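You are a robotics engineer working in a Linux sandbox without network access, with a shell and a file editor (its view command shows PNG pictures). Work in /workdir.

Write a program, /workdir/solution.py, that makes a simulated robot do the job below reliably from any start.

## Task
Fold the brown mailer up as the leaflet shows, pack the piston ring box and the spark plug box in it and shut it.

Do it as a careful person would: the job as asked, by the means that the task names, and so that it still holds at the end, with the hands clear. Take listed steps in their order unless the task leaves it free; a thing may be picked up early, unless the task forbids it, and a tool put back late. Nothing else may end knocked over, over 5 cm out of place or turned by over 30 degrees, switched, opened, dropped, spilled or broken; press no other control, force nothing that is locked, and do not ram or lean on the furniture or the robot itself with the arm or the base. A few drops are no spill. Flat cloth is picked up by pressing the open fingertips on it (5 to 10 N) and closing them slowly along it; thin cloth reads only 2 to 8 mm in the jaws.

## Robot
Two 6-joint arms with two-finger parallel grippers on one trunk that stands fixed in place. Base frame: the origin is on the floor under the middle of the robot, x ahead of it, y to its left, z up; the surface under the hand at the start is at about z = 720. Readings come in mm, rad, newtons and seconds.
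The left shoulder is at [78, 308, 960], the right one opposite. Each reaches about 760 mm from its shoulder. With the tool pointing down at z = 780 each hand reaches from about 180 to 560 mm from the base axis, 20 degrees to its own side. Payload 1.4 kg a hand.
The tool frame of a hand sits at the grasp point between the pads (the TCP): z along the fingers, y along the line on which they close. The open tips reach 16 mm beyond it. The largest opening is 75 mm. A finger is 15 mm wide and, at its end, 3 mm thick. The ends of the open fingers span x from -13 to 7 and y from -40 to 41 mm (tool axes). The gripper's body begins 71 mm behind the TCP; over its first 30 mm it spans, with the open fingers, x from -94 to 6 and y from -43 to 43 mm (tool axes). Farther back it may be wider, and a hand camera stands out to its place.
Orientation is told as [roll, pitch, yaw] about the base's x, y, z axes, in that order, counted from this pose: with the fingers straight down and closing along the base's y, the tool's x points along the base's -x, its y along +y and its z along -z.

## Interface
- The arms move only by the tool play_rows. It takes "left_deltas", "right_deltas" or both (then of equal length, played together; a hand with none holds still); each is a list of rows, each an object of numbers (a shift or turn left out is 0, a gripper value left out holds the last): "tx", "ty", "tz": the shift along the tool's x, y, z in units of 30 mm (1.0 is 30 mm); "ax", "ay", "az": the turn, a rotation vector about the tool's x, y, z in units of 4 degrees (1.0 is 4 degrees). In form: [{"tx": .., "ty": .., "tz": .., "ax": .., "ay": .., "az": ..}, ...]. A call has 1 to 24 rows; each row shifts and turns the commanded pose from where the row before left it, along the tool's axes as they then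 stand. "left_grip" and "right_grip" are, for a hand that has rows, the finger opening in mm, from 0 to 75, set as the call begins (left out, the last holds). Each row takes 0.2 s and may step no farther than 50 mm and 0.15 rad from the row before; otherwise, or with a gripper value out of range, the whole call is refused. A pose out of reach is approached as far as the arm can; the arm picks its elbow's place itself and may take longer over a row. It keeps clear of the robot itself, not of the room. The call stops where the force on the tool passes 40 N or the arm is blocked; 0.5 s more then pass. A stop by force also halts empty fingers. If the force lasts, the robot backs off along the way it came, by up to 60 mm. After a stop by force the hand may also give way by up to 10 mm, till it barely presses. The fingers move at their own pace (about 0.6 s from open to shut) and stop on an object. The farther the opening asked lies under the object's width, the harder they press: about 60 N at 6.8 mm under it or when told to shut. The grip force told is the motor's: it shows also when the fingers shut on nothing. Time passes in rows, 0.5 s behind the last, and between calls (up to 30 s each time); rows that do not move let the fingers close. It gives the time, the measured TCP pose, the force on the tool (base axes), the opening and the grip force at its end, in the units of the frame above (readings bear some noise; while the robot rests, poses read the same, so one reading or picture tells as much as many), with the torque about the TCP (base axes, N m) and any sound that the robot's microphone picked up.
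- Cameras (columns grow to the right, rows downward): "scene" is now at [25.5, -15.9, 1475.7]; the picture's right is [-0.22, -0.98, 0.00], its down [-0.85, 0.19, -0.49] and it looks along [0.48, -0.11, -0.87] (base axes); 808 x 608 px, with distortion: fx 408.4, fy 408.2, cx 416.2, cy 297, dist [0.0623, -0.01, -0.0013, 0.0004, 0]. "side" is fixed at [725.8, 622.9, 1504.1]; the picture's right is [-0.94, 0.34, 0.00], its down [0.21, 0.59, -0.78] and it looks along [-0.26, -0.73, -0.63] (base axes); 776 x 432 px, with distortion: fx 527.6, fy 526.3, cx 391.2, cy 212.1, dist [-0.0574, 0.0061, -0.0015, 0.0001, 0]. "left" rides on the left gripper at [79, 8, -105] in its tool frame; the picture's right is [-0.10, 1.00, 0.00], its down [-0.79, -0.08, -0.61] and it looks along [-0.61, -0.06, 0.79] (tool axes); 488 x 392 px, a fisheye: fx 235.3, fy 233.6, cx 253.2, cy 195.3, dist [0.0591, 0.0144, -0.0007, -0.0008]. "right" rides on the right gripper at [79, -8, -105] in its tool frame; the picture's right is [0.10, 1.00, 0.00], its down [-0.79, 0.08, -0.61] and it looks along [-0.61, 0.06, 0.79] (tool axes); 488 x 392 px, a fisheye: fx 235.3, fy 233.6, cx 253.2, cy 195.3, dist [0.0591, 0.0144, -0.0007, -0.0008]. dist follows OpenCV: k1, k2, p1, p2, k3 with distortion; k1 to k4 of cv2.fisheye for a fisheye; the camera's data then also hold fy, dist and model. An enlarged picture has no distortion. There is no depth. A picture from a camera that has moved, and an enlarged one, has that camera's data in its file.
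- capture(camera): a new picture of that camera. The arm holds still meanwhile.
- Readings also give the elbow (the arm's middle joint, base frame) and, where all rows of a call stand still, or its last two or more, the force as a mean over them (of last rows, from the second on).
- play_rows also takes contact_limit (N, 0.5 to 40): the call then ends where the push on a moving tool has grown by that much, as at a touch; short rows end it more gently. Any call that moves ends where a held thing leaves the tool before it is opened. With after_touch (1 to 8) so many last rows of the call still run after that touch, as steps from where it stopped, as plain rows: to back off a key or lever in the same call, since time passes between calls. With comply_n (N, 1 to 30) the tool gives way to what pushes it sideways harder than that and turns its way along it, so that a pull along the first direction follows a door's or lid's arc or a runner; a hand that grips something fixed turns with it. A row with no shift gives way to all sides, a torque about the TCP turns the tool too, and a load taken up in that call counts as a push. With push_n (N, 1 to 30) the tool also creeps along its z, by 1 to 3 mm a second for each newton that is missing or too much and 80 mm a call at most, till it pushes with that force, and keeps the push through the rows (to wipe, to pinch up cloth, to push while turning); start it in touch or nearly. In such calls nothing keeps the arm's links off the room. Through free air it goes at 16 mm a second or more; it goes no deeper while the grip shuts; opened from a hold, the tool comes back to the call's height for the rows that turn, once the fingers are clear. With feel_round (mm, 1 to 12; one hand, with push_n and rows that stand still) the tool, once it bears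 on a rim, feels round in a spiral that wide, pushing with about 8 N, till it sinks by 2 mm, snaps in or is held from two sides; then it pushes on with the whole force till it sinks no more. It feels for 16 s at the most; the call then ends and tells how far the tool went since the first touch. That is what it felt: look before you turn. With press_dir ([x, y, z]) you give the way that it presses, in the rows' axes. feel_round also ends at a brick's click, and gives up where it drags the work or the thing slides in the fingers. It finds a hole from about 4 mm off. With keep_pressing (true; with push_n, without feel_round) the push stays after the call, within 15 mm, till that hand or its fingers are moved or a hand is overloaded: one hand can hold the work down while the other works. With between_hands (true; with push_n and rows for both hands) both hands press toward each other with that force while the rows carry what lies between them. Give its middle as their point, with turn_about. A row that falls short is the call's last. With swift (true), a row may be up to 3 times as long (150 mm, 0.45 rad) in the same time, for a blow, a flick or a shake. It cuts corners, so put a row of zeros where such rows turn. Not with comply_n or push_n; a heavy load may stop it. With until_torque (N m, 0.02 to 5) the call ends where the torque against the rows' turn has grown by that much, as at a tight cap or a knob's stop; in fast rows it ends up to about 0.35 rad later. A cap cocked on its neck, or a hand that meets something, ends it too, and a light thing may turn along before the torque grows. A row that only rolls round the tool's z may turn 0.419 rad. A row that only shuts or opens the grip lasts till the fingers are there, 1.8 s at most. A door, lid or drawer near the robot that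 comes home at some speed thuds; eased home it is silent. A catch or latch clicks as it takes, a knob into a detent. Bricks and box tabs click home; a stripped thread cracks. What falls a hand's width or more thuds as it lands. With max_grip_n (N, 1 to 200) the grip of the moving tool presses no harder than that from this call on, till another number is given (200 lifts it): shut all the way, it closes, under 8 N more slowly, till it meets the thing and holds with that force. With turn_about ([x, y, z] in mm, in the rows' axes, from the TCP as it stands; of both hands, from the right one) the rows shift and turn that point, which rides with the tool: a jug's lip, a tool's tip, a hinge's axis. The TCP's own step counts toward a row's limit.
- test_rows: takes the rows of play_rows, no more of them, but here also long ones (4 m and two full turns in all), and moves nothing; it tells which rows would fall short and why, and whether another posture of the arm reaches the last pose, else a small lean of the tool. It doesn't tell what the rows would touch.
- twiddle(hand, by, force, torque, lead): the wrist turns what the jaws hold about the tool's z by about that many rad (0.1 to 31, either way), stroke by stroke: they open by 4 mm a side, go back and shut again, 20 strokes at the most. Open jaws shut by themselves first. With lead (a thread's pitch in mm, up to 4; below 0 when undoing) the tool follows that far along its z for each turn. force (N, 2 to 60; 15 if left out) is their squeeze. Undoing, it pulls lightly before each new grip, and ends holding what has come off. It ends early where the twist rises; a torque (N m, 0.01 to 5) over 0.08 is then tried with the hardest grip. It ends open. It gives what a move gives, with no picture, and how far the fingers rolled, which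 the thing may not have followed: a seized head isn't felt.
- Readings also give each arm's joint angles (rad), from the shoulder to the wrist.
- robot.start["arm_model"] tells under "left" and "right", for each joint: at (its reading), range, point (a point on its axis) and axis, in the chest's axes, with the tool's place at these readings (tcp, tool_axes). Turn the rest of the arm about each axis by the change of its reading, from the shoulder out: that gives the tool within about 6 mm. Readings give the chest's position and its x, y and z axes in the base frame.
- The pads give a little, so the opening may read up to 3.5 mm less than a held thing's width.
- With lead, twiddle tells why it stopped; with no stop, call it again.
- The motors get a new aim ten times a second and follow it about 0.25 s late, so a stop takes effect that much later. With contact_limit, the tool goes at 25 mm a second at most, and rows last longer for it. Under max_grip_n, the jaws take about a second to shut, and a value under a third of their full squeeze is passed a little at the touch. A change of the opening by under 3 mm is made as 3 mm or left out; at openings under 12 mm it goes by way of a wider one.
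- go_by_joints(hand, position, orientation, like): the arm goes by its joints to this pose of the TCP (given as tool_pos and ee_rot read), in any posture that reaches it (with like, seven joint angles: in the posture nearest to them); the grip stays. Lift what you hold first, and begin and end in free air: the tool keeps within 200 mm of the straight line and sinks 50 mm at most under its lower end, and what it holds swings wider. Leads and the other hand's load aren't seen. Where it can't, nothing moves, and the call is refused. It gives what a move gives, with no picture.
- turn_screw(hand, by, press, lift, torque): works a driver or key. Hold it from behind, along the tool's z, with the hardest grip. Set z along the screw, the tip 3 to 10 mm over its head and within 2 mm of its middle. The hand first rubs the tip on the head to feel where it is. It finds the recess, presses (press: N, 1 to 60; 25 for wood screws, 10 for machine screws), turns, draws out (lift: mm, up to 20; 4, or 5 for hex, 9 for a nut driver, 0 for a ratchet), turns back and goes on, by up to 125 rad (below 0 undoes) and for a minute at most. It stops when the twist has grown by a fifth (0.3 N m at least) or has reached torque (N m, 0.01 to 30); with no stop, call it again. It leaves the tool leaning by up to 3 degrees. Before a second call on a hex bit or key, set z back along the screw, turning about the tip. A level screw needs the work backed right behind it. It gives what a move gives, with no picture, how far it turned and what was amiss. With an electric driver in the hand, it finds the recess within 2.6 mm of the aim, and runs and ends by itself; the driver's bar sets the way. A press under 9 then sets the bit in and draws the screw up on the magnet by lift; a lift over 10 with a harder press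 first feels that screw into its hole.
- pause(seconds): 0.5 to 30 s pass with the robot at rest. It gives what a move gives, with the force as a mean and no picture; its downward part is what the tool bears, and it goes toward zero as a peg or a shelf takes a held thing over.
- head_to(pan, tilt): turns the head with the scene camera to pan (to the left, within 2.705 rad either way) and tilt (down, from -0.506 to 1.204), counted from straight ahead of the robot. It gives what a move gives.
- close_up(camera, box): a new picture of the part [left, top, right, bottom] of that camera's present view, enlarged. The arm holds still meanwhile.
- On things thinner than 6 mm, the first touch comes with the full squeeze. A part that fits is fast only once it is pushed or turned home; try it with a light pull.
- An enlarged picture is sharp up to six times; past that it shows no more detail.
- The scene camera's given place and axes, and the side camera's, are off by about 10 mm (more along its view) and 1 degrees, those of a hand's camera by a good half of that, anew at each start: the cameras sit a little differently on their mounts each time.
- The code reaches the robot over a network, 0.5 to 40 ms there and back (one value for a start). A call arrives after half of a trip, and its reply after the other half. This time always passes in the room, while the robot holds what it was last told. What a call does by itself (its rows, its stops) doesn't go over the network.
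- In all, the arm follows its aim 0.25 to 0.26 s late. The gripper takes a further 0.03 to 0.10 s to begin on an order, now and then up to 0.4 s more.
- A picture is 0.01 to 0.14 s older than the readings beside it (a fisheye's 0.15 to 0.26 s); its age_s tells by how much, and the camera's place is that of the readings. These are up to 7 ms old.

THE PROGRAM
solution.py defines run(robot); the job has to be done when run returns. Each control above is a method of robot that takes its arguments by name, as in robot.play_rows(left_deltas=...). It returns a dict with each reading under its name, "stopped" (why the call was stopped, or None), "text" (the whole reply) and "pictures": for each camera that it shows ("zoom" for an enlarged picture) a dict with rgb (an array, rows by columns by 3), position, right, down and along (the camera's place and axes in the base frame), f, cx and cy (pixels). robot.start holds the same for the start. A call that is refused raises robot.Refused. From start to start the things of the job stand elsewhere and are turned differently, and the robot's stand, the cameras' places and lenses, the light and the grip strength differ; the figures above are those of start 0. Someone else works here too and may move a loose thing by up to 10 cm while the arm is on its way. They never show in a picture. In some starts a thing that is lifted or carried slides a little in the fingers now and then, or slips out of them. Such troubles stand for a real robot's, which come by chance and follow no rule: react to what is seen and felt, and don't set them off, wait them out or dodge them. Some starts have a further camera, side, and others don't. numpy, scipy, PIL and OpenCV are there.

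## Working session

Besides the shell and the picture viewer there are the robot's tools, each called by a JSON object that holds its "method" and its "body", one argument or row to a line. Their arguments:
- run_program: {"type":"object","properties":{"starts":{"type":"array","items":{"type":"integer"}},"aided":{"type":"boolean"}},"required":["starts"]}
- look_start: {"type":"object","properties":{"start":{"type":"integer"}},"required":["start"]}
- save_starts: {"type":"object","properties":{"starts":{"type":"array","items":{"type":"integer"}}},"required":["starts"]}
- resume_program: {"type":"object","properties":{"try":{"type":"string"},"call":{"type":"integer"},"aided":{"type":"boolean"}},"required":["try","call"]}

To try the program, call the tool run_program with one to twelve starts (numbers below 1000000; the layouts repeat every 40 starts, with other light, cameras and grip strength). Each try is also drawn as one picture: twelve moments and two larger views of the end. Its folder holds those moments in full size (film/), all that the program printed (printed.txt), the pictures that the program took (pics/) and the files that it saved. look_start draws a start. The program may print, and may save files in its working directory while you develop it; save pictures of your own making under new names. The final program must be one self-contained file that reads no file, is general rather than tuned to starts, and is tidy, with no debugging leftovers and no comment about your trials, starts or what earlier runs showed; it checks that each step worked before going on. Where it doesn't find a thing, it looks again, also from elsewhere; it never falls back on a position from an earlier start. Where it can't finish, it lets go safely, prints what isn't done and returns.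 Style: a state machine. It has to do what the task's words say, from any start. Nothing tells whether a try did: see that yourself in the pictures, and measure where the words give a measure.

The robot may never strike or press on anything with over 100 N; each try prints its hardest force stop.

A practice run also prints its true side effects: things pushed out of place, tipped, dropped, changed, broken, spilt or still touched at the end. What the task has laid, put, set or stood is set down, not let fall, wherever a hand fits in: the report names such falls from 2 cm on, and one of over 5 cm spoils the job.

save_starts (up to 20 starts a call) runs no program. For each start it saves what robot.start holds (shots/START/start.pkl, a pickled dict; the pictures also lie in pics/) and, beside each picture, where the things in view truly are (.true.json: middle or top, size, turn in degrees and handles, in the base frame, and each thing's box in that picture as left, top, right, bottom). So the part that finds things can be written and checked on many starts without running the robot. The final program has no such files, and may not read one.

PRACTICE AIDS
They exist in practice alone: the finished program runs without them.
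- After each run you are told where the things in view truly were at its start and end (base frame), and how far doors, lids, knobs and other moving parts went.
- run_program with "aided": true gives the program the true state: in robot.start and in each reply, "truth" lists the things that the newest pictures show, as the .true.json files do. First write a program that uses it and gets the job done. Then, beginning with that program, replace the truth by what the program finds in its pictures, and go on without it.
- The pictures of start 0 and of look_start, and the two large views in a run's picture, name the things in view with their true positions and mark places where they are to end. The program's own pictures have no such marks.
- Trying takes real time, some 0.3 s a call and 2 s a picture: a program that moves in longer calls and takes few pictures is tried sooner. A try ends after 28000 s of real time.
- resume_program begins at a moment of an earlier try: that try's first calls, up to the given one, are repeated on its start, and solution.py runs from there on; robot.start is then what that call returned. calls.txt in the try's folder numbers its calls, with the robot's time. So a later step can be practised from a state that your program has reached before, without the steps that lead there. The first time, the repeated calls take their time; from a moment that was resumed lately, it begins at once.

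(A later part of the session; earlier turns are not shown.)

```bash
cd /workdir; cat src/p2_mailer.py; grep -n "def fit_parcel" -B2 -A75 src/p3_sight.py
```

```text
# ------------------------------------------------------------------ the mailer

CARD = 2.8
HALF_WIDTH, HALF_DEPTH, HEIGHT = 85.7, 50.5, 58.8
EAR_HINGE, EAR_LENGTH = 82.4, 46.0
LID_LENGTH, LID_HALF_WIDTH, WING_LENGTH, TUCK_LENGTH = 97.7, 74.4, 49.8, 53.6
OUTER_WALL, WALL_TOP, INNER_WALL = 59.0, 6.9, 56.2
LEFT, RIGHT = -1, 1


@dataclass
class Panel:
    """A piece of the flat blank with the hinge that joins it to its parent."""
    parent: str
    pivot: np.ndarray
    axis: np.ndarray
    outline: np.ndarray


def sided(side, name):
    return ("right " if side == RIGHT else "left ") + name


def make_panels():
    def symmetric(half):
        return np.array(half + [(-x, y) for x, y in half[::-1]])

    ear = np.array([(82.4, 53.8), (124.5, 53.8), (128.4, 57.7), (128.4, 91.3), (104, 106.2), (82.4, 107.4)])
    wing = np.array([(74.4, 112.1), (85, 114.2), (95, 119.3), (105, 128), (115, 140), (124.2, 153.8),
                     (124.2, 183.6), (74.4, 201)])
    outer = np.array([(85.7, -50.5), (90, -52), (144.7, -52), (144.7, 52), (90, 52), (85.7, 50.5)])
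    top = np.array([(144.7, -47.8), (151.6, -47.8), (151.6, 47.8), (144.7, 47.8)])
    inner = np.array([(151.6, -47.8), (207.8, -44.8), (207.8, 44.8), (151.6, 47.8)])
    panels = {
        "floor": Panel(None, 0 * X, X, symmetric([(85.7, -50.5), (85.7, 50.5)])),
        "front wall": Panel("floor", -50.5 * Y, -X, symmetric(
            [(3.3, -99), (8.5, -102.8), (11, -109.4), (82.4, -109.4), (82.4, -50.5)])),
        "back wall": Panel("floor", 50.5 * Y, X, symmetric([(82.4, 50.5), (82.4, 109.3)])),
        "lid": Panel("back wall", 109.3 * Y, X, symmetric([(74.4, 109.3), (74.4, 207)])),
        "tuck flap": Panel("lid", 207 * Y, X, symmetric(
            [(69.9, 207), (69.9, 238.6), (68.1, 247.1), (63.4, 254.1), (56.3, 258.9), (48, 260.6)]))}
    for side in (LEFT, RIGHT):
        for name, parent, hinge, outline in (
                ("front ear", "front wall", 82.4, ear * (1, -1)), ("back ear", "back wall", 82.4, ear),
                ("outer wall", "floor", 85.7, outer), ("wall top", sided(side, "outer wall"), 144.7, top),
                ("inner wall", sided(side, "wall top"), 151.6, inner), ("lid wing", "lid", 74.4, wing)):
            panels[sided(side, name)] = Panel(parent, side * hinge * X, -side * Y, outline * (side, 1))
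    return panels


PANELS = make_panels()
NAMES = list(PANELS)
FLOOR_CORNERS = np.c_[PANELS["floor"].outline, np.zeros(4)]


RASTER_ORIGIN = vec(215, 115)
SLOTS = [np.array([(80.7, -11), (76.3, -11), (76.3, 11), (80.7, 11)]) * (side, 1) for side in (LEFT, RIGHT)]


def blank_raster():
    """The flat blank at half a millimetre a cell: which panel lies there."""
    raster = np.full((770, 860), -1, np.int16)
    for index, outline in [*enumerate(panel.outline for panel in PANELS.values()), *((-1, slot) for slot in SLOTS)]:
        cv2.fillPoly(raster, [((outline + RASTER_ORIGIN) * 16).astype(np.int32)], index, shift=3)
    return raster


BLANK = blank_raster()


def panel_at(points):
    columns, rows = np.moveaxis((points[..., :2] + RASTER_ORIGIN) * 2 + 0.5, -1, 0)
    return BLANK[np.clip(rows, 0, BLANK.shape[0] - 1).astype(int), np.clip(columns, 0, BLANK.shape[1] - 1).astype(int)]


def inside(outline, points):
    a, b = outline, np.roll(outline, -1, 0)
    x, y = points[:, :1], points[:, 1:2]
    crossing = a[:, 0] + (y - a[:, 1]) * (b[:, 0] - a[:, 0]) / (b[:, 1] - a[:, 1] + 1e-12)
    return (((a[:, 1] > y) != (b[:, 1] > y)) & (x < crossing)).sum(1) % 2 == 1


def distance_to(outline, points):
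    """Distance in the plane from points to a polygon, 0 inside it."""
    edges = np.roll(outline, -1, 0) - outline
    offsets = points[:, None, :2] - outline
    shares = np.clip((offsets * edges).sum(2) / (edges ** 2).sum(1), 0, 1)
    return np.linalg.norm(offsets - shares[..., None] * edges, axis=2).min(1) * ~inside(outline, points)


def panel_frames(angles):
    """For each panel the rotation and shift from the flat blank's mid-plane to the mailer's frame."""
    frames = {"floor": (np.eye(3), Z * CARD / 2)}
    for name, panel in PANELS.items():
        if panel.parent:
            fold = about(panel.axis, angles.get(name, 0))
            axes, shift = frames[panel.parent]
            frames[name] = axes @ fold, axes @ (panel.pivot - fold @ panel.pivot) + shift
    return frames


def on_panel(name, angles, x, y, z=0):
    """Where a point of the flat blank gets to, and its panel's axes."""
    axes, shift = panel_frames(angles)[name]
    return axes @ vec(x, y, z) + shift, axes


def against(angles, point, axes, force=0.0, off=0.0, face=1):
    """Shut fingers that push on the card's outer face (-1: inner), their tip at a point of the blank and never lower."""
    place, panel = on_panel(NAMES[panel_at(vec(*point))], angles, *point)
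    in_plane = [index for index, (other, _) in enumerate(panel_frames(angles).values()) if other[:, 2] @ panel[:, 2] > 0.95]
    panel = panel * (1, 1, face)
    normal = panel[:, 2]
    back = unit(-normal + Z * max(0, normal[2]))
    ridges, way = (FINGER_RIDGES - TIP) @ axes.T @ panel + CARD / 2 * Z, back @ panel
    depths = -ridges[:, 2] / way[2]
    on_card = np.isin(panel_at((ridges + depths[:, None] * way)[:, :2] + point), in_plane)
    push = normal - 0.5 * min(0, axes[:, 2] @ normal) * axes[:, 2]
    return Spot(place + (depths[on_card].max(initial=CARD / 2) + off) * back, axes, force * push / (push @ normal))


@dataclass
class Mailer:
    centre: np.ndarray
    yaw: float
    angles: dict = field(default_factory=lambda: dict.fromkeys(NAMES[1:], 0.0))

    @property
    def axes(self):
        return about(Z, self.yaw)

    def to_base(self, points):
        return points @ self.axes.T + self.centre

    def from_base(self, points):
        return (points - self.centre) @ self.axes

    def placed(self, spot):
        axes = self.axes
        return Spot(self.to_base(spot.point), axes @ spot.axes, axes @ spot.force, spot.tip)

    def gaps_to(self, balls):
        """For each panel how far it is from the nearest of the balls."""
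        points, gaps = self.from_base(balls[:, :3]), {}
        for name, (axes, shift) in panel_frames(self.angles).items():
            flat = (points - shift) @ axes
            gaps[name] = (np.hypot(distance_to(PANELS[name].outline, flat), flat[:, 2]) - balls[:, 3]).min() - CARD / 2
        return gaps


@dataclass
class Parcel:
    """One of the two boxes to be packed; its yaw is the bearing of its length."""
    name: str
    size: np.ndarray
    green: bool
    berth: float            # where along X it is to lie in the mailer
    centre: np.ndarray = None
    yaw: float = 0.0
    held: bool = False
    packed: bool = False

    def lying_at(self, x, y):
        return replace(self, centre=vec(x, y, BENCH + self.size[2] / 2))

    def extent(self, direction):
        """How long the box is along a direction."""
        return abs(direction @ about(Z, self.yaw)) @ self.size

    def ball(self):
        """One ball that holds the box however it is turned."""
        return vec(*self.centre[:2], BENCH, np.linalg.norm(self.size[:2]) / 2)[None]

    def balls(self):
        spans = (self.size - self.size[2]) / 2
        grid = np.array(list(product(*(steps(-span, span, 14) for span in spans))))
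        return np.c_[grid @ about(Z, self.yaw).T + self.centre, np.full(len(grid), 0.75 * self.size[2])]

    def gap_to(self, balls):
        if self.centre is None:
            return np.inf
        outside = np.maximum(abs((balls[:, :3] - self.centre) @ about(Z, self.yaw)) - self.size / 2, 0)
        return (np.linalg.norm(outside, axis=1) - balls[:, 3]).min()


413-
414-
415:def fit_parcel(view, camera, parcel, reach):
416-    """The box at the best place within `reach` of where it is believed to be, and how well it fits there.
417-
418-    A hand's camera is near enough to tell by the box's size how high it lies, too.
419-    """
420-    place, ray = vec(*parcel.centre, parcel.yaw), parcel.centre - camera.position
421-    scale, moves = camera.picture["f"] / np.linalg.norm(ray), np.eye(4)
422-    moves[2, :3] = ray / ray[2] * bool(view.arm)
423-    for span, step, rise, swing, notch in ((reach, 4, 6, 90, 10), (4, 1.5, 6, 10, 3.5), (1.5, 0.5, 2, 3, 1)):
424-        shifts, rises = steps(-span, span, step), steps(-rise, rise, 1.5 * step) if view.arm else [0]
425-        places = place + np.array(list(product(shifts, shifts, rises, steps(-swing, swing, notch)))) @ moves
426-        scores = parcel_scores(view, camera, parcel, places, max(1.3, 0.8 * step * scale))
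427-        place = places[scores.argmax()]
428-    return replace(parcel, centre=place[:3], yaw=place[3]), scores.max()
429-
430-
431-def bench_grid(cell, height=0.0):
432-    return np.stack(np.meshgrid(np.arange(-150, 1050, cell), np.arange(-800, 600, cell), BENCH + height), -1)[:, :, 0]
433-
434-
435-def search_parcel(view, camera, parcel):
436-    """The best fit of a box among the patches of its colour on the bench."""
437-    grid = bench_grid(2, parcel.size[2] / 2)
438-    own = (tint(sample(view.colours, camera.project(grid)), parcel) > 0.5) & camera.sees(grid) & (grid[..., 0] < 900)
439-    count, _, sizes, middles = cv2.connectedComponentsWithStats(cv2.dilate(own.astype(np.uint8), np.ones((5, 5))))
440-    patches = sorted(range(1, count), key=lambda patch: -sizes[patch, cv2.CC_STAT_AREA])[:4]
441-    fits = [fit_parcel(view, camera, replace(parcel, centre=grid[int(middles[patch, 1]), int(middles[patch, 0])]), 28)
442-            for patch in patches if sizes[patch, cv2.CC_STAT_AREA] > 60]
443-    return max(fits, key=lambda fit: fit[1], default=(parcel, 0))
444-
445-
446-def find_bench_edge(view, camera, on_bench):
447-    """The bench's front edge as (inward normal, offset): the innermost long line before the things on the bench."""
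448-    light, lines = np.log(view.colours.sum(2) + 20), []
449-    for angle in np.arange(-65, 20, 0.5):
450-        normal, along = heading(angle), heading(angle + 90)
451-        nearest = (on_bench @ normal).min()
452-        offsets = np.arange(nearest - 300, nearest - 10, 2.0)
453-        points = offsets[:, None, None] * normal + (on_bench[0] @ along + np.arange(-700, 700, 12))[:, None] * along + BENCH * Z
454-        seen = camera.sees(points) & (points[..., 0] > 225)
455-        profile = sample(light, camera.project(points))
456-        rises = np.clip((profile[4:] - profile[:-4]) / 0.15, -1, 1) * seen[2:-2]
457-        scores = rises.sum(1) / (seen[2:-2].sum(1) + 15)
458-        lines.append((scores.max(), normal, offsets[2:-2][np.flatnonzero(scores >= scores.max() - 0.3 * abs(scores.max()))[-1]] - 2))
459-    return max(lines, key=lambda line: line[0])
460-
```

```bash
cd /workdir; cat dev/build.py; cat dev/ed.py; ls dev | tr '\n' ' '; cat dev/tr.sh dev/lg.sh; grep -n "Setback" runs/078_start{0,9,12,29}/trace.txt | cut -c1-220
```

```text
"""build.py [final | aid [TRY CALL [STATE]]] [-s STOPSTATE] : concatenates src into solution.py"""
import sys,glob,json
a=sys.argv[1:]; opts={}
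while len(a)>1 and a[-2].startswith('--'): opts[a[-2][2:]]=a[-1]; a=a[:-2]
code=''.join(open(f).read() for f in sorted(glob.glob('/workdir/src/p*.py')))
open('/workdir/dev/sol.py','w').write(code)
if a and a[0]!='final':
    opts.update(mode=a[0],src=a[1] if len(a)>1 else None,call=int(a[2]) if len(a)>2 else None,state=a[3] if len(a)>3 else None)
    code+=f"\nOPTS={opts!r}\n"+open('/workdir/dev/wrap.py').read()
if a: open('/workdir/solution.py','w').write(code)
def sub(f,a,b,n=1):
    s=open(f).read(); assert s.count(a)>=1,(f,a); open(f,'w').write(s.replace(a,b) if n==0 else s.replace(a,b,n))
def between(f,a,b,new):
    s=open(f).read(); i=s.index(a); j=s.index(b,i); open(f,'w').write(s[:i]+new+s[j:])
P1,P2,P3,P4,P5=['/workdir/src/'+n for n in('p1_arm.py','p2_mailer.py','p3_sight.py','p4_motion.py','p5_job.py')]
__pycache__ addstate.py base.py build.py cal.py cal2.py cal3.py chk.py dry.py dry2.py dryall.py ed.py edges.json exp.py fing.py geo.py kin.py lab.py lay.py ld.py lg.sh mkedges.py model.py mont.py mount.py o_ear.py o_ear2.py opt.py rect.py see.py selfcol.pkl selfcol.py selfcol0.pkl selffit.py seq.py sol.py stiff.py t1.py t_arms.py t_be.py t_far.py t_lp.py t_parcel.py tops.py tr.sh vis.py wrap.py #!/bin/bash
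# tr.sh RUN A B : trace lines between calls A and B
grep -v "pin [lr] \|STOP" /workdir/runs/$1/trace.txt | sed 's/ [0-9:]* t=.*//' | cut -c1-${4:-170} | awk -v a=$2 -v b=$3 '{match($0,/\[[0-9]+\]/); k=substr($0,RSTART+1,RLENGTH-2)+0; if($0~/^Setback|^Not|^The/)k=p; p=k} k>=a&&k<=b'
#!/bin/bash
awk -v a=$2 -v b=$3 '{k=substr($1,2)+0} k>=a&&k<=b' /workdir/runs/$1/log.txt | sed 's/| lead.*//; s/ff \[0. 0. 0.\] //; s/  */ /g' | cut -c1-170
runs/078_start0/trace.txt:16:Setback in drag: stopped in row 19 (right hand): the force on the tool passed its limit at 40 N (the readings are from after the stop); the commanded pose is now the measured one
runs/078_start0/trace.txt:32:Setback in back_wall: stopped in row 5 (left hand): the held thing left the tool; the commanded pose is now the measured one
runs/078_start0/trace.txt:43:Setback in back_wall: the back wall has not come up
runs/078_start9/trace.txt:22:Setback in back_wall: stopped in row 6 (left hand): the held thing left the tool; the commanded pose is now the measured one
runs/078_start9/trace.txt:33:Setback in back_wall: the back wall has not come up
runs/078_start9/trace.txt:44:Setback in back_wall: stopped in row 6 (left hand): the held thing left the tool; the commanded pose is now the measured one
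runs/078_start12/trace.txt:21:Setback in back_wall: stopped in row 2 (left hand): the held thing left the tool; the commanded pose is now the measured one
runs/078_start12/trace.txt:24:Setback in recover: the piston ring box is not to be seen
runs/078_start12/trace.txt:34:Setback in back_wall: stopped in row 5 (left hand): the held thing left the tool; the commanded pose is now the measured one
runs/078_start29/trace.txt:33:Setback in front_wall: stopped in row 6 (left hand): the held thing left the tool; the commanded pose is now the measured one
runs/078_start29/trace.txt:76:Setback in right_side: a row fell short
runs/078_start29/trace.txt:79:Setback in recover: a row fell short
runs/078_start29/trace.txt:98:Setback in right_side: a row fell short
```

```bash
cd /workdir; cat dev/wrap.py; cat dev/dryall.py; sed -n 330,414p src/p3_sight.py
```

```text
import sys,os,pickle,glob,time,types,json
sys.path.insert(0,'/workdir/dev')
import lab as OLD
np.set_printoptions(precision=1,suppress=True,linewidth=200)
LONG={v:k for k,v in OLD.SHORT.items()}
class Tap:
    "counts calls, keeps truth, saves pictures with their context"
    def __init__(s,robot,n=0): s.r=robot; s.Refused=robot.Refused; s.start=robot.start; s.n=n; s.fresh={}; s.job=None; s.last=robot.start
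    def __getattr__(s,name):
        def f(**kw):
            s.n+=1; r=getattr(s.r,name)(**kw)
            for l in r['text'].split('\n'):
                if any(w in l for w in('sound','heard','out of reach','click','thud')): print(f'   [{s.n}] TEXT',l[:200])
            if r.get('stopped'): print(f'   [{s.n}] STOP',r['stopped'])
            if 'left_tool_pos' in r: s.last=r
            if name=='play_rows' and s.job:
              for a in [a for a in s.job.arms.values() if a.name+'_deltas' in kw]:
                a.read(r); A=s.job.mailer.axes if s.job.mailer else np.eye(3); o=s.job.mailer.centre if s.job.mailer else 0
                with open('log.txt','a') as fh: print(f"[{s.n}] {a.name[0]} n{len(kw[a.name+'_deltas'])} goal",(a.goal.point-o)@A,'ff',a.goal.force@A,'miss',a.miss()@A,'rot',np.degrees(turn_vector(a.goal.axes@a.spot().axes.T))@A,'F',np.array(r[a.name+'_ft_force'])@A,'g',a.gap,r[a.name+'_grip_force'],'| lead',np.degrees(a.lead),'lack',np.degrees(a.wanted-a.joints()),file=fh)
            if r.get('pictures') and name in('capture','close_up'):
                s.fresh={t['name']:t for t in r.get('truth',[])}
                for k,c in r['pictures'].items():
                    j=s.job; c=dict(c); c['rgb']=cv2.imencode('.png',c['rgb'])[1]
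                    with open('data.pkl','ab') as fh: pickle.dump(dict(n=s.n,name=name,kw=kw,pic=c,truth=s.fresh,state=j.state,job=freeze(j)),fh)
            return r
        return f
class P(pickle.Pickler):
    def persistent_id(s,o):
        if isinstance(o,Tap): return 'tap'
        if isinstance(o,type) and globals().get(o.__name__) is o and o.__module__==Tap.__module__: return 'C'+o.__name__
def freeze(o):
    import io,copyreg
    def enc(x,memo):
        if id(x) in memo: return memo[id(x)]
        if isinstance(x,Tap): return None
        if type(x).__module__==Tap.__module__:
            d=memo[id(x)]={'__class':type(x).__name__}; d.update({k:enc(v,memo) for k,v in vars(x).items()}); return d
        if type(x) is dict: return {k:(np.zeros(v.shape[:2]+(0,),np.uint8) if k=='rgb' else enc(v,memo)) for k,v in x.items()}
        if type(x) in(list,tuple): return type(x)(enc(v,memo) for v in x)
        return x
    return pickle.dumps(enc(o,{}))
def thaw(b):
    def dec(x,memo):
        if id(x) in memo: return memo[id(x)]
        if type(x) is dict and '__class' in x:
            o=memo[id(x)]=object.__new__(globals()[x['__class']]); o.__dict__.update({k:dec(v,memo) for k,v in x.items() if k!='__class'}); return o
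        if type(x) is dict: return {k:dec(v,memo) for k,v in x.items()}
        if type(x) in(list,tuple): return type(x)(dec(v,memo) for v in x)
        return x
    return dec(pickle.loads(b),{})
def angles_text(A): return ' '.join(f"{OLD.SHORT[k]}={v:.0f}" for k,v in A.items() if abs(v)>1.5)
def overlay(view,state,k=1.0):
    im=cv2.resize((255*(view.given.picture['rgb'][...,::-1]/255.)**.7).astype(np.uint8),None,fx=k,fy=k,interpolation=cv2.INTER_CUBIC)
    e=view.edges(state); a=view.agreement(e)
    for u,f,g,dk in zip(e.pixels,e.free,a,e.dark): cv2.circle(im,tuple(((u+.5)*k*8-4).astype(int)),10 if dk else 6,((0,255,0) if f else (255,255,0)) if g>.5 else ((0,0,255) if f else (255,0,255)),-1,cv2.LINE_AA,3)
    return im
def truth_text(s,compare=False):
    T=s.robot.fresh; m=T.get('brown mailer'); A={k:T['brown mailer '+k]['now'] for k in NAMES[1:] if 'brown mailer '+k in T}; B=s.mailer.angles
    t=f"box {m['centre'][0]:.0f},{m['centre'][1]:.0f},{m['centre'][2]-721:.0f} {m['yaw']:.0f} t{m['tilt']} | " if m else ''
    if not T: return f"est {s.mailer.centre[0]:.0f},{s.mailer.centre[1]:.0f} {s.mailer.yaw:.0f} | "+angles_text(B)
    for k in ('piston ring box','spark plug box'):
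        if m and k in T and np.linalg.norm(np.subtract(T[k]['centre'],m['centre']))<160: t+=f"{k[:5]} {(np.subtract(T[k]['centre'],(*m['centre'][:2],720))@about(Z,m['yaw']))} {wrapped(T[k]['yaw']-m['yaw']-90,180):.0f} | "
    if A.get('left inner wall',0)>90 and A.get('right inner wall',0)>90: A={k:v for k,v in A.items() if k.split()[-1] in('lid','wing','flap') or k in('front wall','back wall')}
    return t+' '.join(f"{OLD.SHORT[k]}={v:.0f}"+(f"[{B[k]:.0f}]" if compare and abs(B[k]-v)>(1.5 if k in('back wall','front wall') else 5) else '') for k,v in A.items() if abs(v)>2.5 or compare and abs(B[k]-v)>5)
def explain(s,view,needed=GOOD_SHARE,orig=Watcher.explain,fit=Belief.fit):
    got=[]; Belief.fit=lambda b,v:got.append(fit(b,v)) or got[0]; a=view.arm
    def tip(st): tcp,ax=links(a.name,view.joints+arm_error(st,a.name))[:2]; return mailer_of(st).from_base(tcp+ax@TIP)
    old=s.belief.state.copy()
    if a: old[SLACK[a.name]]=np.degrees(a.offset)-old[ZEROS[a.name]]
    ok=orig(s,view,needed); Belief.fit=fit; st,_,share=got[0]
    cv2.imwrite(f"v{s.robot.n:03d}_{s.state}_{a.name if a else 'scene'}.jpg",overlay(view,st,1.5 if a else 1))
    if a:
        t=f"[{s.robot.n}] sight {a.name[0]} {share:.2f} corr {tip(st)-tip(old)}"
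        if not ok or abs(tip(st)-tip(old)).max()>7: print(t)
        else: print(t,file=open('log.txt','a'))
    else: print(f"[{s.robot.n}] LOOK {share:.2f}",truth_text(s,True) if s.mailer else '')
    return ok
Watcher.explain=explain
def peek(s,tag='',side=False):
    if OPTS['mode']!='aid': return
    if side and not hasattr(s,'sidecam'): s.sidecam={k:v for k,v in s.call('capture',camera='side')['pictures']['side'].items() if k!='rgb'}
    if side:
        u=OLD.project(s.sidecam,s.mailer.to_base(vec(0,0,50)))[0]; h=60; im=s.call('close_up',camera='side',box=[int(u[0]-h*1.33),int(u[1]-h),int(u[0]+h*1.33),int(u[1]+h)])['pictures']['zoom']['rgb']
    else: im=s.head_view(s.mailer.to_base(vec(0,10,40)),150).given.picture['rgb']
    cv2.imwrite(f"v{s.robot.n:03d}_{tag}_peek.jpg",im[...,::-1]); print(f'[{s.robot.n}] peek {tag}',truth_text(s))
Job.peek=peek
def tell(s,arm,tag=''):
    m=s.mailer; print(f'   [{s.robot.n}] {tag} {arm.name[0]} goal',m.from_base(arm.goal.point),'miss',arm.miss()@m.axes,'F',np.array(s.robot.last[arm.name+'_ft_force'])@m.axes,'gap',arm.gap,s.robot.last.get(arm.name+'_grip_force'))
Job.tell=tell
exec(open('/workdir/dev/exp.py').read())
def patch(job):
    for p,b in zip(job.parcels,(-19,34)): p.berth=b
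    job.clicks=getattr(job,'clicks',0); job.stage=getattr(job,'stage',job.state if job.state in STAGES else STAGES[0])
    for a in job.arms.values():
        if not hasattr(a,'slack'): a.slack=BACKLASH*np.clip(a.lead/PLAY,-1,1)
def run(robot):
    import builtins
    def quiet(*a,file=None):
        t=' '.join(map(str,a))
        if file: return builtins.print(t,file=file)
        with open('trace.txt','a') as f: builtins.print(t,file=f)
        if OPTS.get('quiet') is None or t.startswith(('Setback','Not done','The ')): builtins.print(f'[{tap.n}] '*t.startswith('Setback')+t)
    globals().update(print=quiet,PATIENCE=int(OPTS.get('patience',0)))
    if OPTS['src']:
        src=glob.glob(f"/workdir/runs/{OPTS['src']}*")[0]; job=thaw(pickle.load(open(src+'/state.pkl','rb'))[OPTS['call']]); tap=job.robot=Tap(robot,OPTS['call']); patch(job)
        if OPTS['state']: job.state=OPTS['state']
        if 'target' in OPTS: x,y,a=eval(OPTS['target']); job.target=Mailer(vec(x,y,720),a)
    else:
        tap=Tap(robot); job=Job(tap)
    tap.job=job; hist={}; step=type(job).step
    def logged(s):
        hist[tap.n]=freeze(s); pickle.dump(hist,open('state.pkl','wb'))
        stamp=f"{time.strftime('%H:%M:%S')} t={tap.last['clock']:.0f} cpu={time.process_time():.0f}"
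        if s.state==OPTS.get('stop'): print(f'== [{tap.n}] stop before',s.state,stamp); raise SystemExit
        if s.state=='park' and tap.n<40: print('edge',bearing(s.edge[0]).round(1),round(s.edge[1]),'target',s.target.centre,[(p.centre.round(),round(p.yaw)) for p in s.parcels])
        print(f'== [{tap.n}]',s.state,stamp); return step(s)
    type(job).step=logged
    try: job.run()
    except SystemExit: pass
    builtins.print('END',tap.n,job.state,time.strftime('%H:%M:%S'),f'cpu={time.process_time():.0f}')
Job.note=lambda s,*a:print(f'   [{s.robot.n}]',*a)
"""dryall.py STARTS [--from STATE] [--stop STATE] [--target x,y] [-v]: whole job against a perfect robot with true places"""
import sys; from lay import *
A=sys.argv[1:]; V='-v' in A; A=[a for a in A if a!='-v']; O={}
while len(A)>1 and A[-2].startswith('--'): O[A[-2][2:]]=A[-1]; A=A[:-2]
EDG=json.load(open('/workdir/dev/edges.json'))
class Fake:
    Refused=ZeroDivisionError
    def __init__(s,start): s.start=start; s.n=0; s.rows=0; s.worst={}
    def bind(s,job): s.job=job; s.gaps={a.name:a.gap for a in job.arms.values()}; s.pose={a.name:a.sent for a in job.arms.values()}
    def reply(s):
        r={'stopped':None,'text':'click'}
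        for a in s.job.arms.values():
            q=a.wanted-a.bending(a.wanted,a.load); p,R=links(a.name,q)[:2]
            r.update({a.name+'_tool_pos':p,a.name+'_ee_rot':Rotation.from_matrix(R@POINTING_DOWN).as_euler('xyz'),a.name+'_finger_gap':s.gaps[a.name]})
        return r
    def go_by_joints(s,hand,position,orientation,like): s.pose[hand]=vec(*position),Rotation.from_euler('xyz',orientation).as_matrix()@POINTING_DOWN; return s.reply()
    def play_rows(s,**kw):
        s.n+=1; job=s.job
        for a in job.arms.values():
            if a.name+'_grip' in kw:
                s.gaps[a.name]=g=kw[a.name+'_grip']
                for p in job.parcels:
                    if g==0 and kw['max_grip_n']==14 and np.linalg.norm(p.centre-a.goal.point)<30: s.gaps[a.name]=abs(a.goal.axes[:,1]@about(Z,p.yaw))@p.size; s.cam=(p,p.yaw-bearing(a.goal.axes[:,1]))
                if g==0 and kw['max_grip_n']==40: s.gaps[a.name]=2.5
                if g==75 and getattr(s,'cam',None): s.cam[0].yaw=s.cam[1]+bearing(a.goal.axes[:,1]); s.cam=None
            if a.name+'_deltas' not in kw: continue
            p,R=s.pose[a.name]; mg=tr=og=bk=999; o=job.other(a); ob=arm_balls(o.name,solve(o.name,*s.pose[o.name])[0],s.gaps[o.name]); both=o.name+'_deltas' in kw
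            for d in kw[a.name+'_deltas']:
                s.rows+=1; g=lambda k:d.get(k,0); p=p+R@vec(g('tx'),g('ty'),g('tz'))*30; R=R@turn(np.radians(vec(g('ax'),g('ay'),g('az'))*4))
                q,m=solve(a.name,p,R); b=arm_balls(a.name,q,s.gaps[a.name]); mg=min(mg,m); tr=min(tr,gap_to_trunk(b)); og=min(og,999 if both else gap_between(b,ob)); bk=min(bk,job.gap_to_back(b))
            s.pose[a.name]=p,R; b=arm_balls(a.name,a.wanted,s.gaps[a.name]); z=(b[18:,2]-b[18:,3]).min()-720; mg=min(mg,a.margin(a.goal))
            fr=sys._getframe(); names=[]
            while fr: names.append(fr.f_code.co_name); fr=fr.f_back
            who=next(n for n in names if n not in('play_rows','call','play_together','play','move','work','settle','set_grip','drive'))
            for k,v,lim in(('reach',mg*100,int(O.get('lim',6))),('trunk',tr,8),('arms',og,10),('back',bk,0),('z',z,4)):
                if v<lim:
                    key=(job.state,k,a.name[0],who); s.worst[key]=min(s.worst.get(key,999),round(v))
            if V: print(f"  [{s.n}] {job.state} {who} {a.name[0]} n{len(kw[a.name+'_deltas'])} reach {mg:.2f} trunk {tr:.0f} other {og:.0f} z {z:.0f}",job.mailer.from_base(a.goal.point))
        return s.reply()
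    def __getattr__(s,k):
        if k=='cam': raise AttributeError
        return lambda **kw: s.reply()
class FV:
    balls=None
    def camera(s,*a): return None
import ld; G=ld.Job.run.__globals__; G['fit_parcel']=lambda v,c,p,r:(p,1.)
class Dry(Job):
    def __init__(s,robot,n):
        Body.__init__(s,robot); s.belief=Belief(); s.n=n; T=layout(n); s.log=[]
        s.parcels=[Parcel(k,vec(*z),g,b,vec(*T[k]['centre']),T[k]['yaw']) for k,z,g,b in(('piston ring box',(66,55,16),True,-19),('spark plug box',(85,24,20),False,34))]
        s.state,s.stage='find',STAGES[0]; s.target=s.pinning=None; m=T['brown mailer']; s.belief.state[PLACE]=*m['centre'][:2],m['yaw']; s.adopt()
    def survey(s):
        for a in s.arms.values(): s.go_by_joints(a,rest_spot(a.name))
        for a in s.arms.values(): s.calibrate(a)
        a,o=EDG[str(s.n)]; s.edge=heading(a),o
    def find(s):
        r=Job.find(s)
        if 'target' in O: x,y,*a=eval(O['target']); s.target=Mailer(vec(x,y,720),a[0] if a else -90)
        return r
    def sight(s,*a,**k): return FV()
    def push(s,side,hinge,stroke,aim,goal,e): Job.push(s,side,hinge,stroke,aim,goal,e); s.expect({hinge:80 if 'tuck' in hinge else goal}); 'back ear' in hinge and s.expect({'front wall':70}); hinge=='back wall' and aim>130 and s.expect({'left back ear':-15,'right back ear':-15})
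    def carry(s,p,g,pl): s.log.append(f"{p.name[0]}{g[0].name[0]}{g[2]}>{pl.point[0]:.0f},{pl.point[1]:.0f}"); Job.carry(s,p,g,pl)
    def shove_nearer(s,p): c=p.centre.copy(); Job.shove_nearer(s,p); s.log.append(p.name[0]+f'SHOVE{(p.centre-c)[:2].round()}')
    def put_in(s,p,a): s.log.append('in '+a.name[0]); Job.put_in(s,p,a)
    def tuck_in(s,side): s.log.append(f'shut {side}'); Job.tuck_in(s,side)
    def look(s):
        if s.state=='shut': s.expect({'lid':90})
for k in('peek','look_at_parcels','look_at_parcel','tell','note','search_mailer','sight_parcel'): setattr(Dry,k,lambda *a,**k:None)
for n in map(int,A):
    r=Fake(pickle.load(open(f'/workdir/shots/{n}/start.pkl','rb'))); job=Dry(r,n); r.bind(job); t=time.time(); err=''
    try:
        while job.state not in('done',O.get('stop')): job.state=job.step()
    except Setback as e: err=f'SETBACK {job.state}: {e}'
    print(n,f"e{EDG[str(n)][1]:.0f}",job.target and job.target.centre[:2].round(),' '.join(job.log),f'| {r.n}c {r.rows}r {time.time()-t:.0f}s',err)
    if r.worst: print('     ','; '.join(f"{k[0]}/{k[3]} {k[2]} {k[1]} {v}" for k,v in r.worst.items()))
            index, among = hinge_index(name), CARRIES[EDGE_PANELS, column] | (EDGE_BEYOND == column + 1)
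            spread = self.spread(index)
            if spread < 3:
                continue
            lever = np.hypot(*np.ptp(EDGE_POINTS[among, :2] * abs(np.cross(PANELS[name].axis, Z))[:2], axis=0))
            angles = self.state[index] + steps(-3 * spread, 3 * spread, 150 / lever)
            merits = []
            for state[index] in angles:
                merits.append(view.score(state, among, 2) / 2 - 0.5 * ((state[index] - self.state[index]) / spread) ** 2)
            state[index] = angles[np.argmax(merits)]
        return state

    def fit(self, view, state=None):
        """The best explanation of a picture, its information matrix, and the share of the edges that agree."""
        def merit(found):
            away = found[0] - self.state
            return view.score(found[0]) / 2 - 0.5 * away @ np.linalg.solve(self.covariance, away)

        best = self.refine(view, self.state if state is None else state, (1.5, 1, 0.6, 0.3, 0.1, 0, 0))
        for _ in range(2):
            scanned = self.scan(view, best[0])
            if abs(scanned - best[0]).max() < 3:
                break
            best = max(best, self.refine(view, scanned, (0.2, 0.1, 0, 0)), key=merit)
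        edges = view.edges(best[0])
        return *best, edges.weights @ (view.agreement(edges) > 0.5) / (edges.weights.sum() + 10)

    def accept(self, state, information):
        self.state, self.covariance = state, np.linalg.inv(information)

    def search(self, view):
        """Looks for the mailer, folded as believed, all over the bench; the best places first."""
        camera, cell = view.camera(self.state), 4
        grid = bench_grid(cell)
        red, green, blue = np.moveaxis(sample(view.colours, camera.project(grid)), -1, 0)
        brown = (red - blue) / (red + green + blue + 25)
        known = camera.sees(grid) & ~screened(camera.position, grid.reshape(-1, 3), view.balls).reshape(brown.shape)
        card = (np.clip((brown - 0.075) * 30, -1, 1) * known).astype(np.float32)
        patch = np.stack(np.meshgrid(*[np.arange(-300, 301, cell)] * 2, 0), -1)[:, :, 0]
        believed, found = mailer_of(self.state), []
        for yaw in range(-180, 180, 5):
            shape = Shape(replace(believed, yaw=yaw))
            inner = np.isfinite(shape.hits(camera.position, (patch + believed.centre).reshape(-1, 3)).min(0))
            inner = inner.reshape(patch.shape[:2]).astype(np.float32)
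            matches = cv2.filter2D(card, -1, 2 * inner - cv2.dilate(inner, np.ones((11, 11))), borderType=cv2.BORDER_CONSTANT)
            found.append((matches.max(), *grid.reshape(-1, 3)[matches.argmax(), :2], yaw))
        return [vec(*place[1:]) for place in sorted(found, reverse=True)[:3]]


# ------------------------------------------------------------------ seeing the boxes and the bench

def cuboid_edges():
    """For the twelve edges of a unit cube: five points on each, and the normals of the two faces that meet there."""
    normals = np.array([(first * np.eye(3)[axis - 1], second * np.eye(3)[axis - 2], np.eye(3)[axis])
                        for axis, first, second in product(range(3), (1, -1), (1, -1))])
    points = (normals[:, None, 0] + normals[:, None, 1]) / 2 + normals[:, None, 2] * np.linspace(-0.4, 0.4, 5)[:, None]
    return points, normals[:, :2]


CUBE_POINTS, CUBE_FACES = cuboid_edges()


def tint(colours, parcel):
    """How surely colours are a box's own, from 0 to 1."""
    red, green, blue = np.moveaxis(colours / (colours.sum(-1, keepdims=True) + 25), -1, 0)
    return np.clip((green - red - 0.03) * 20 if parcel.green else (np.minimum(red, green) - blue - 0.13) * 15, 0, 1)


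def parcel_scores(view, camera, parcel, places, width):
    """How well a box's outline fits the picture at each place (x, y, z, yaw), looking `width` pixels to both sides."""
    centres, axes = places[:, :3], Rotation.from_euler("z", places[:, 3:], True).as_matrix()
    points = np.einsum("hij,epj->hepi", axes, CUBE_POINTS * parcel.size) + centres[:, None, None]
    faces = (np.einsum("hij,efj,hei->hef", axes, CUBE_FACES, camera.position - points[:, :, 2]) > 0).sum(2)[..., None]
    pixels = camera.project(points)
    normals = unit(pixels[:, :, 3:4] - pixels[:, :, 1:2])[..., ::-1] * (1, -1)
    normals = normals * np.sign(((pixels - camera.project(centres)[:, None, None]) * normals).sum(-1, keepdims=True))
    inner, outer = (sample(view.colours, (pixels + by * normals).reshape(len(places), -1, 2)).reshape(*pixels.shape[:3], 3)
                    for by in (-width, width))
    contrast = np.tanh(np.linalg.norm(inner - outer, axis=-1) / (0.4 * np.maximum(inner, outer).sum(-1) + 20) * 2)
    seen = ~screened(camera.position, points[:, :, 2].reshape(-1, 3), view.balls).reshape(faces.shape) & camera.sees(points)
    lengths = np.linalg.norm(pixels[:, :, 4] - pixels[:, :, 0], axis=-1)[..., None] * (faces > 0)
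    fits = np.where(faces == 1, contrast + tint(inner, parcel) - 1.5 * tint(outer, parcel), 0.6 * contrast)
    return (fits * seen * lengths).sum((1, 2)) / (5 * lengths.sum((1, 2)))
```

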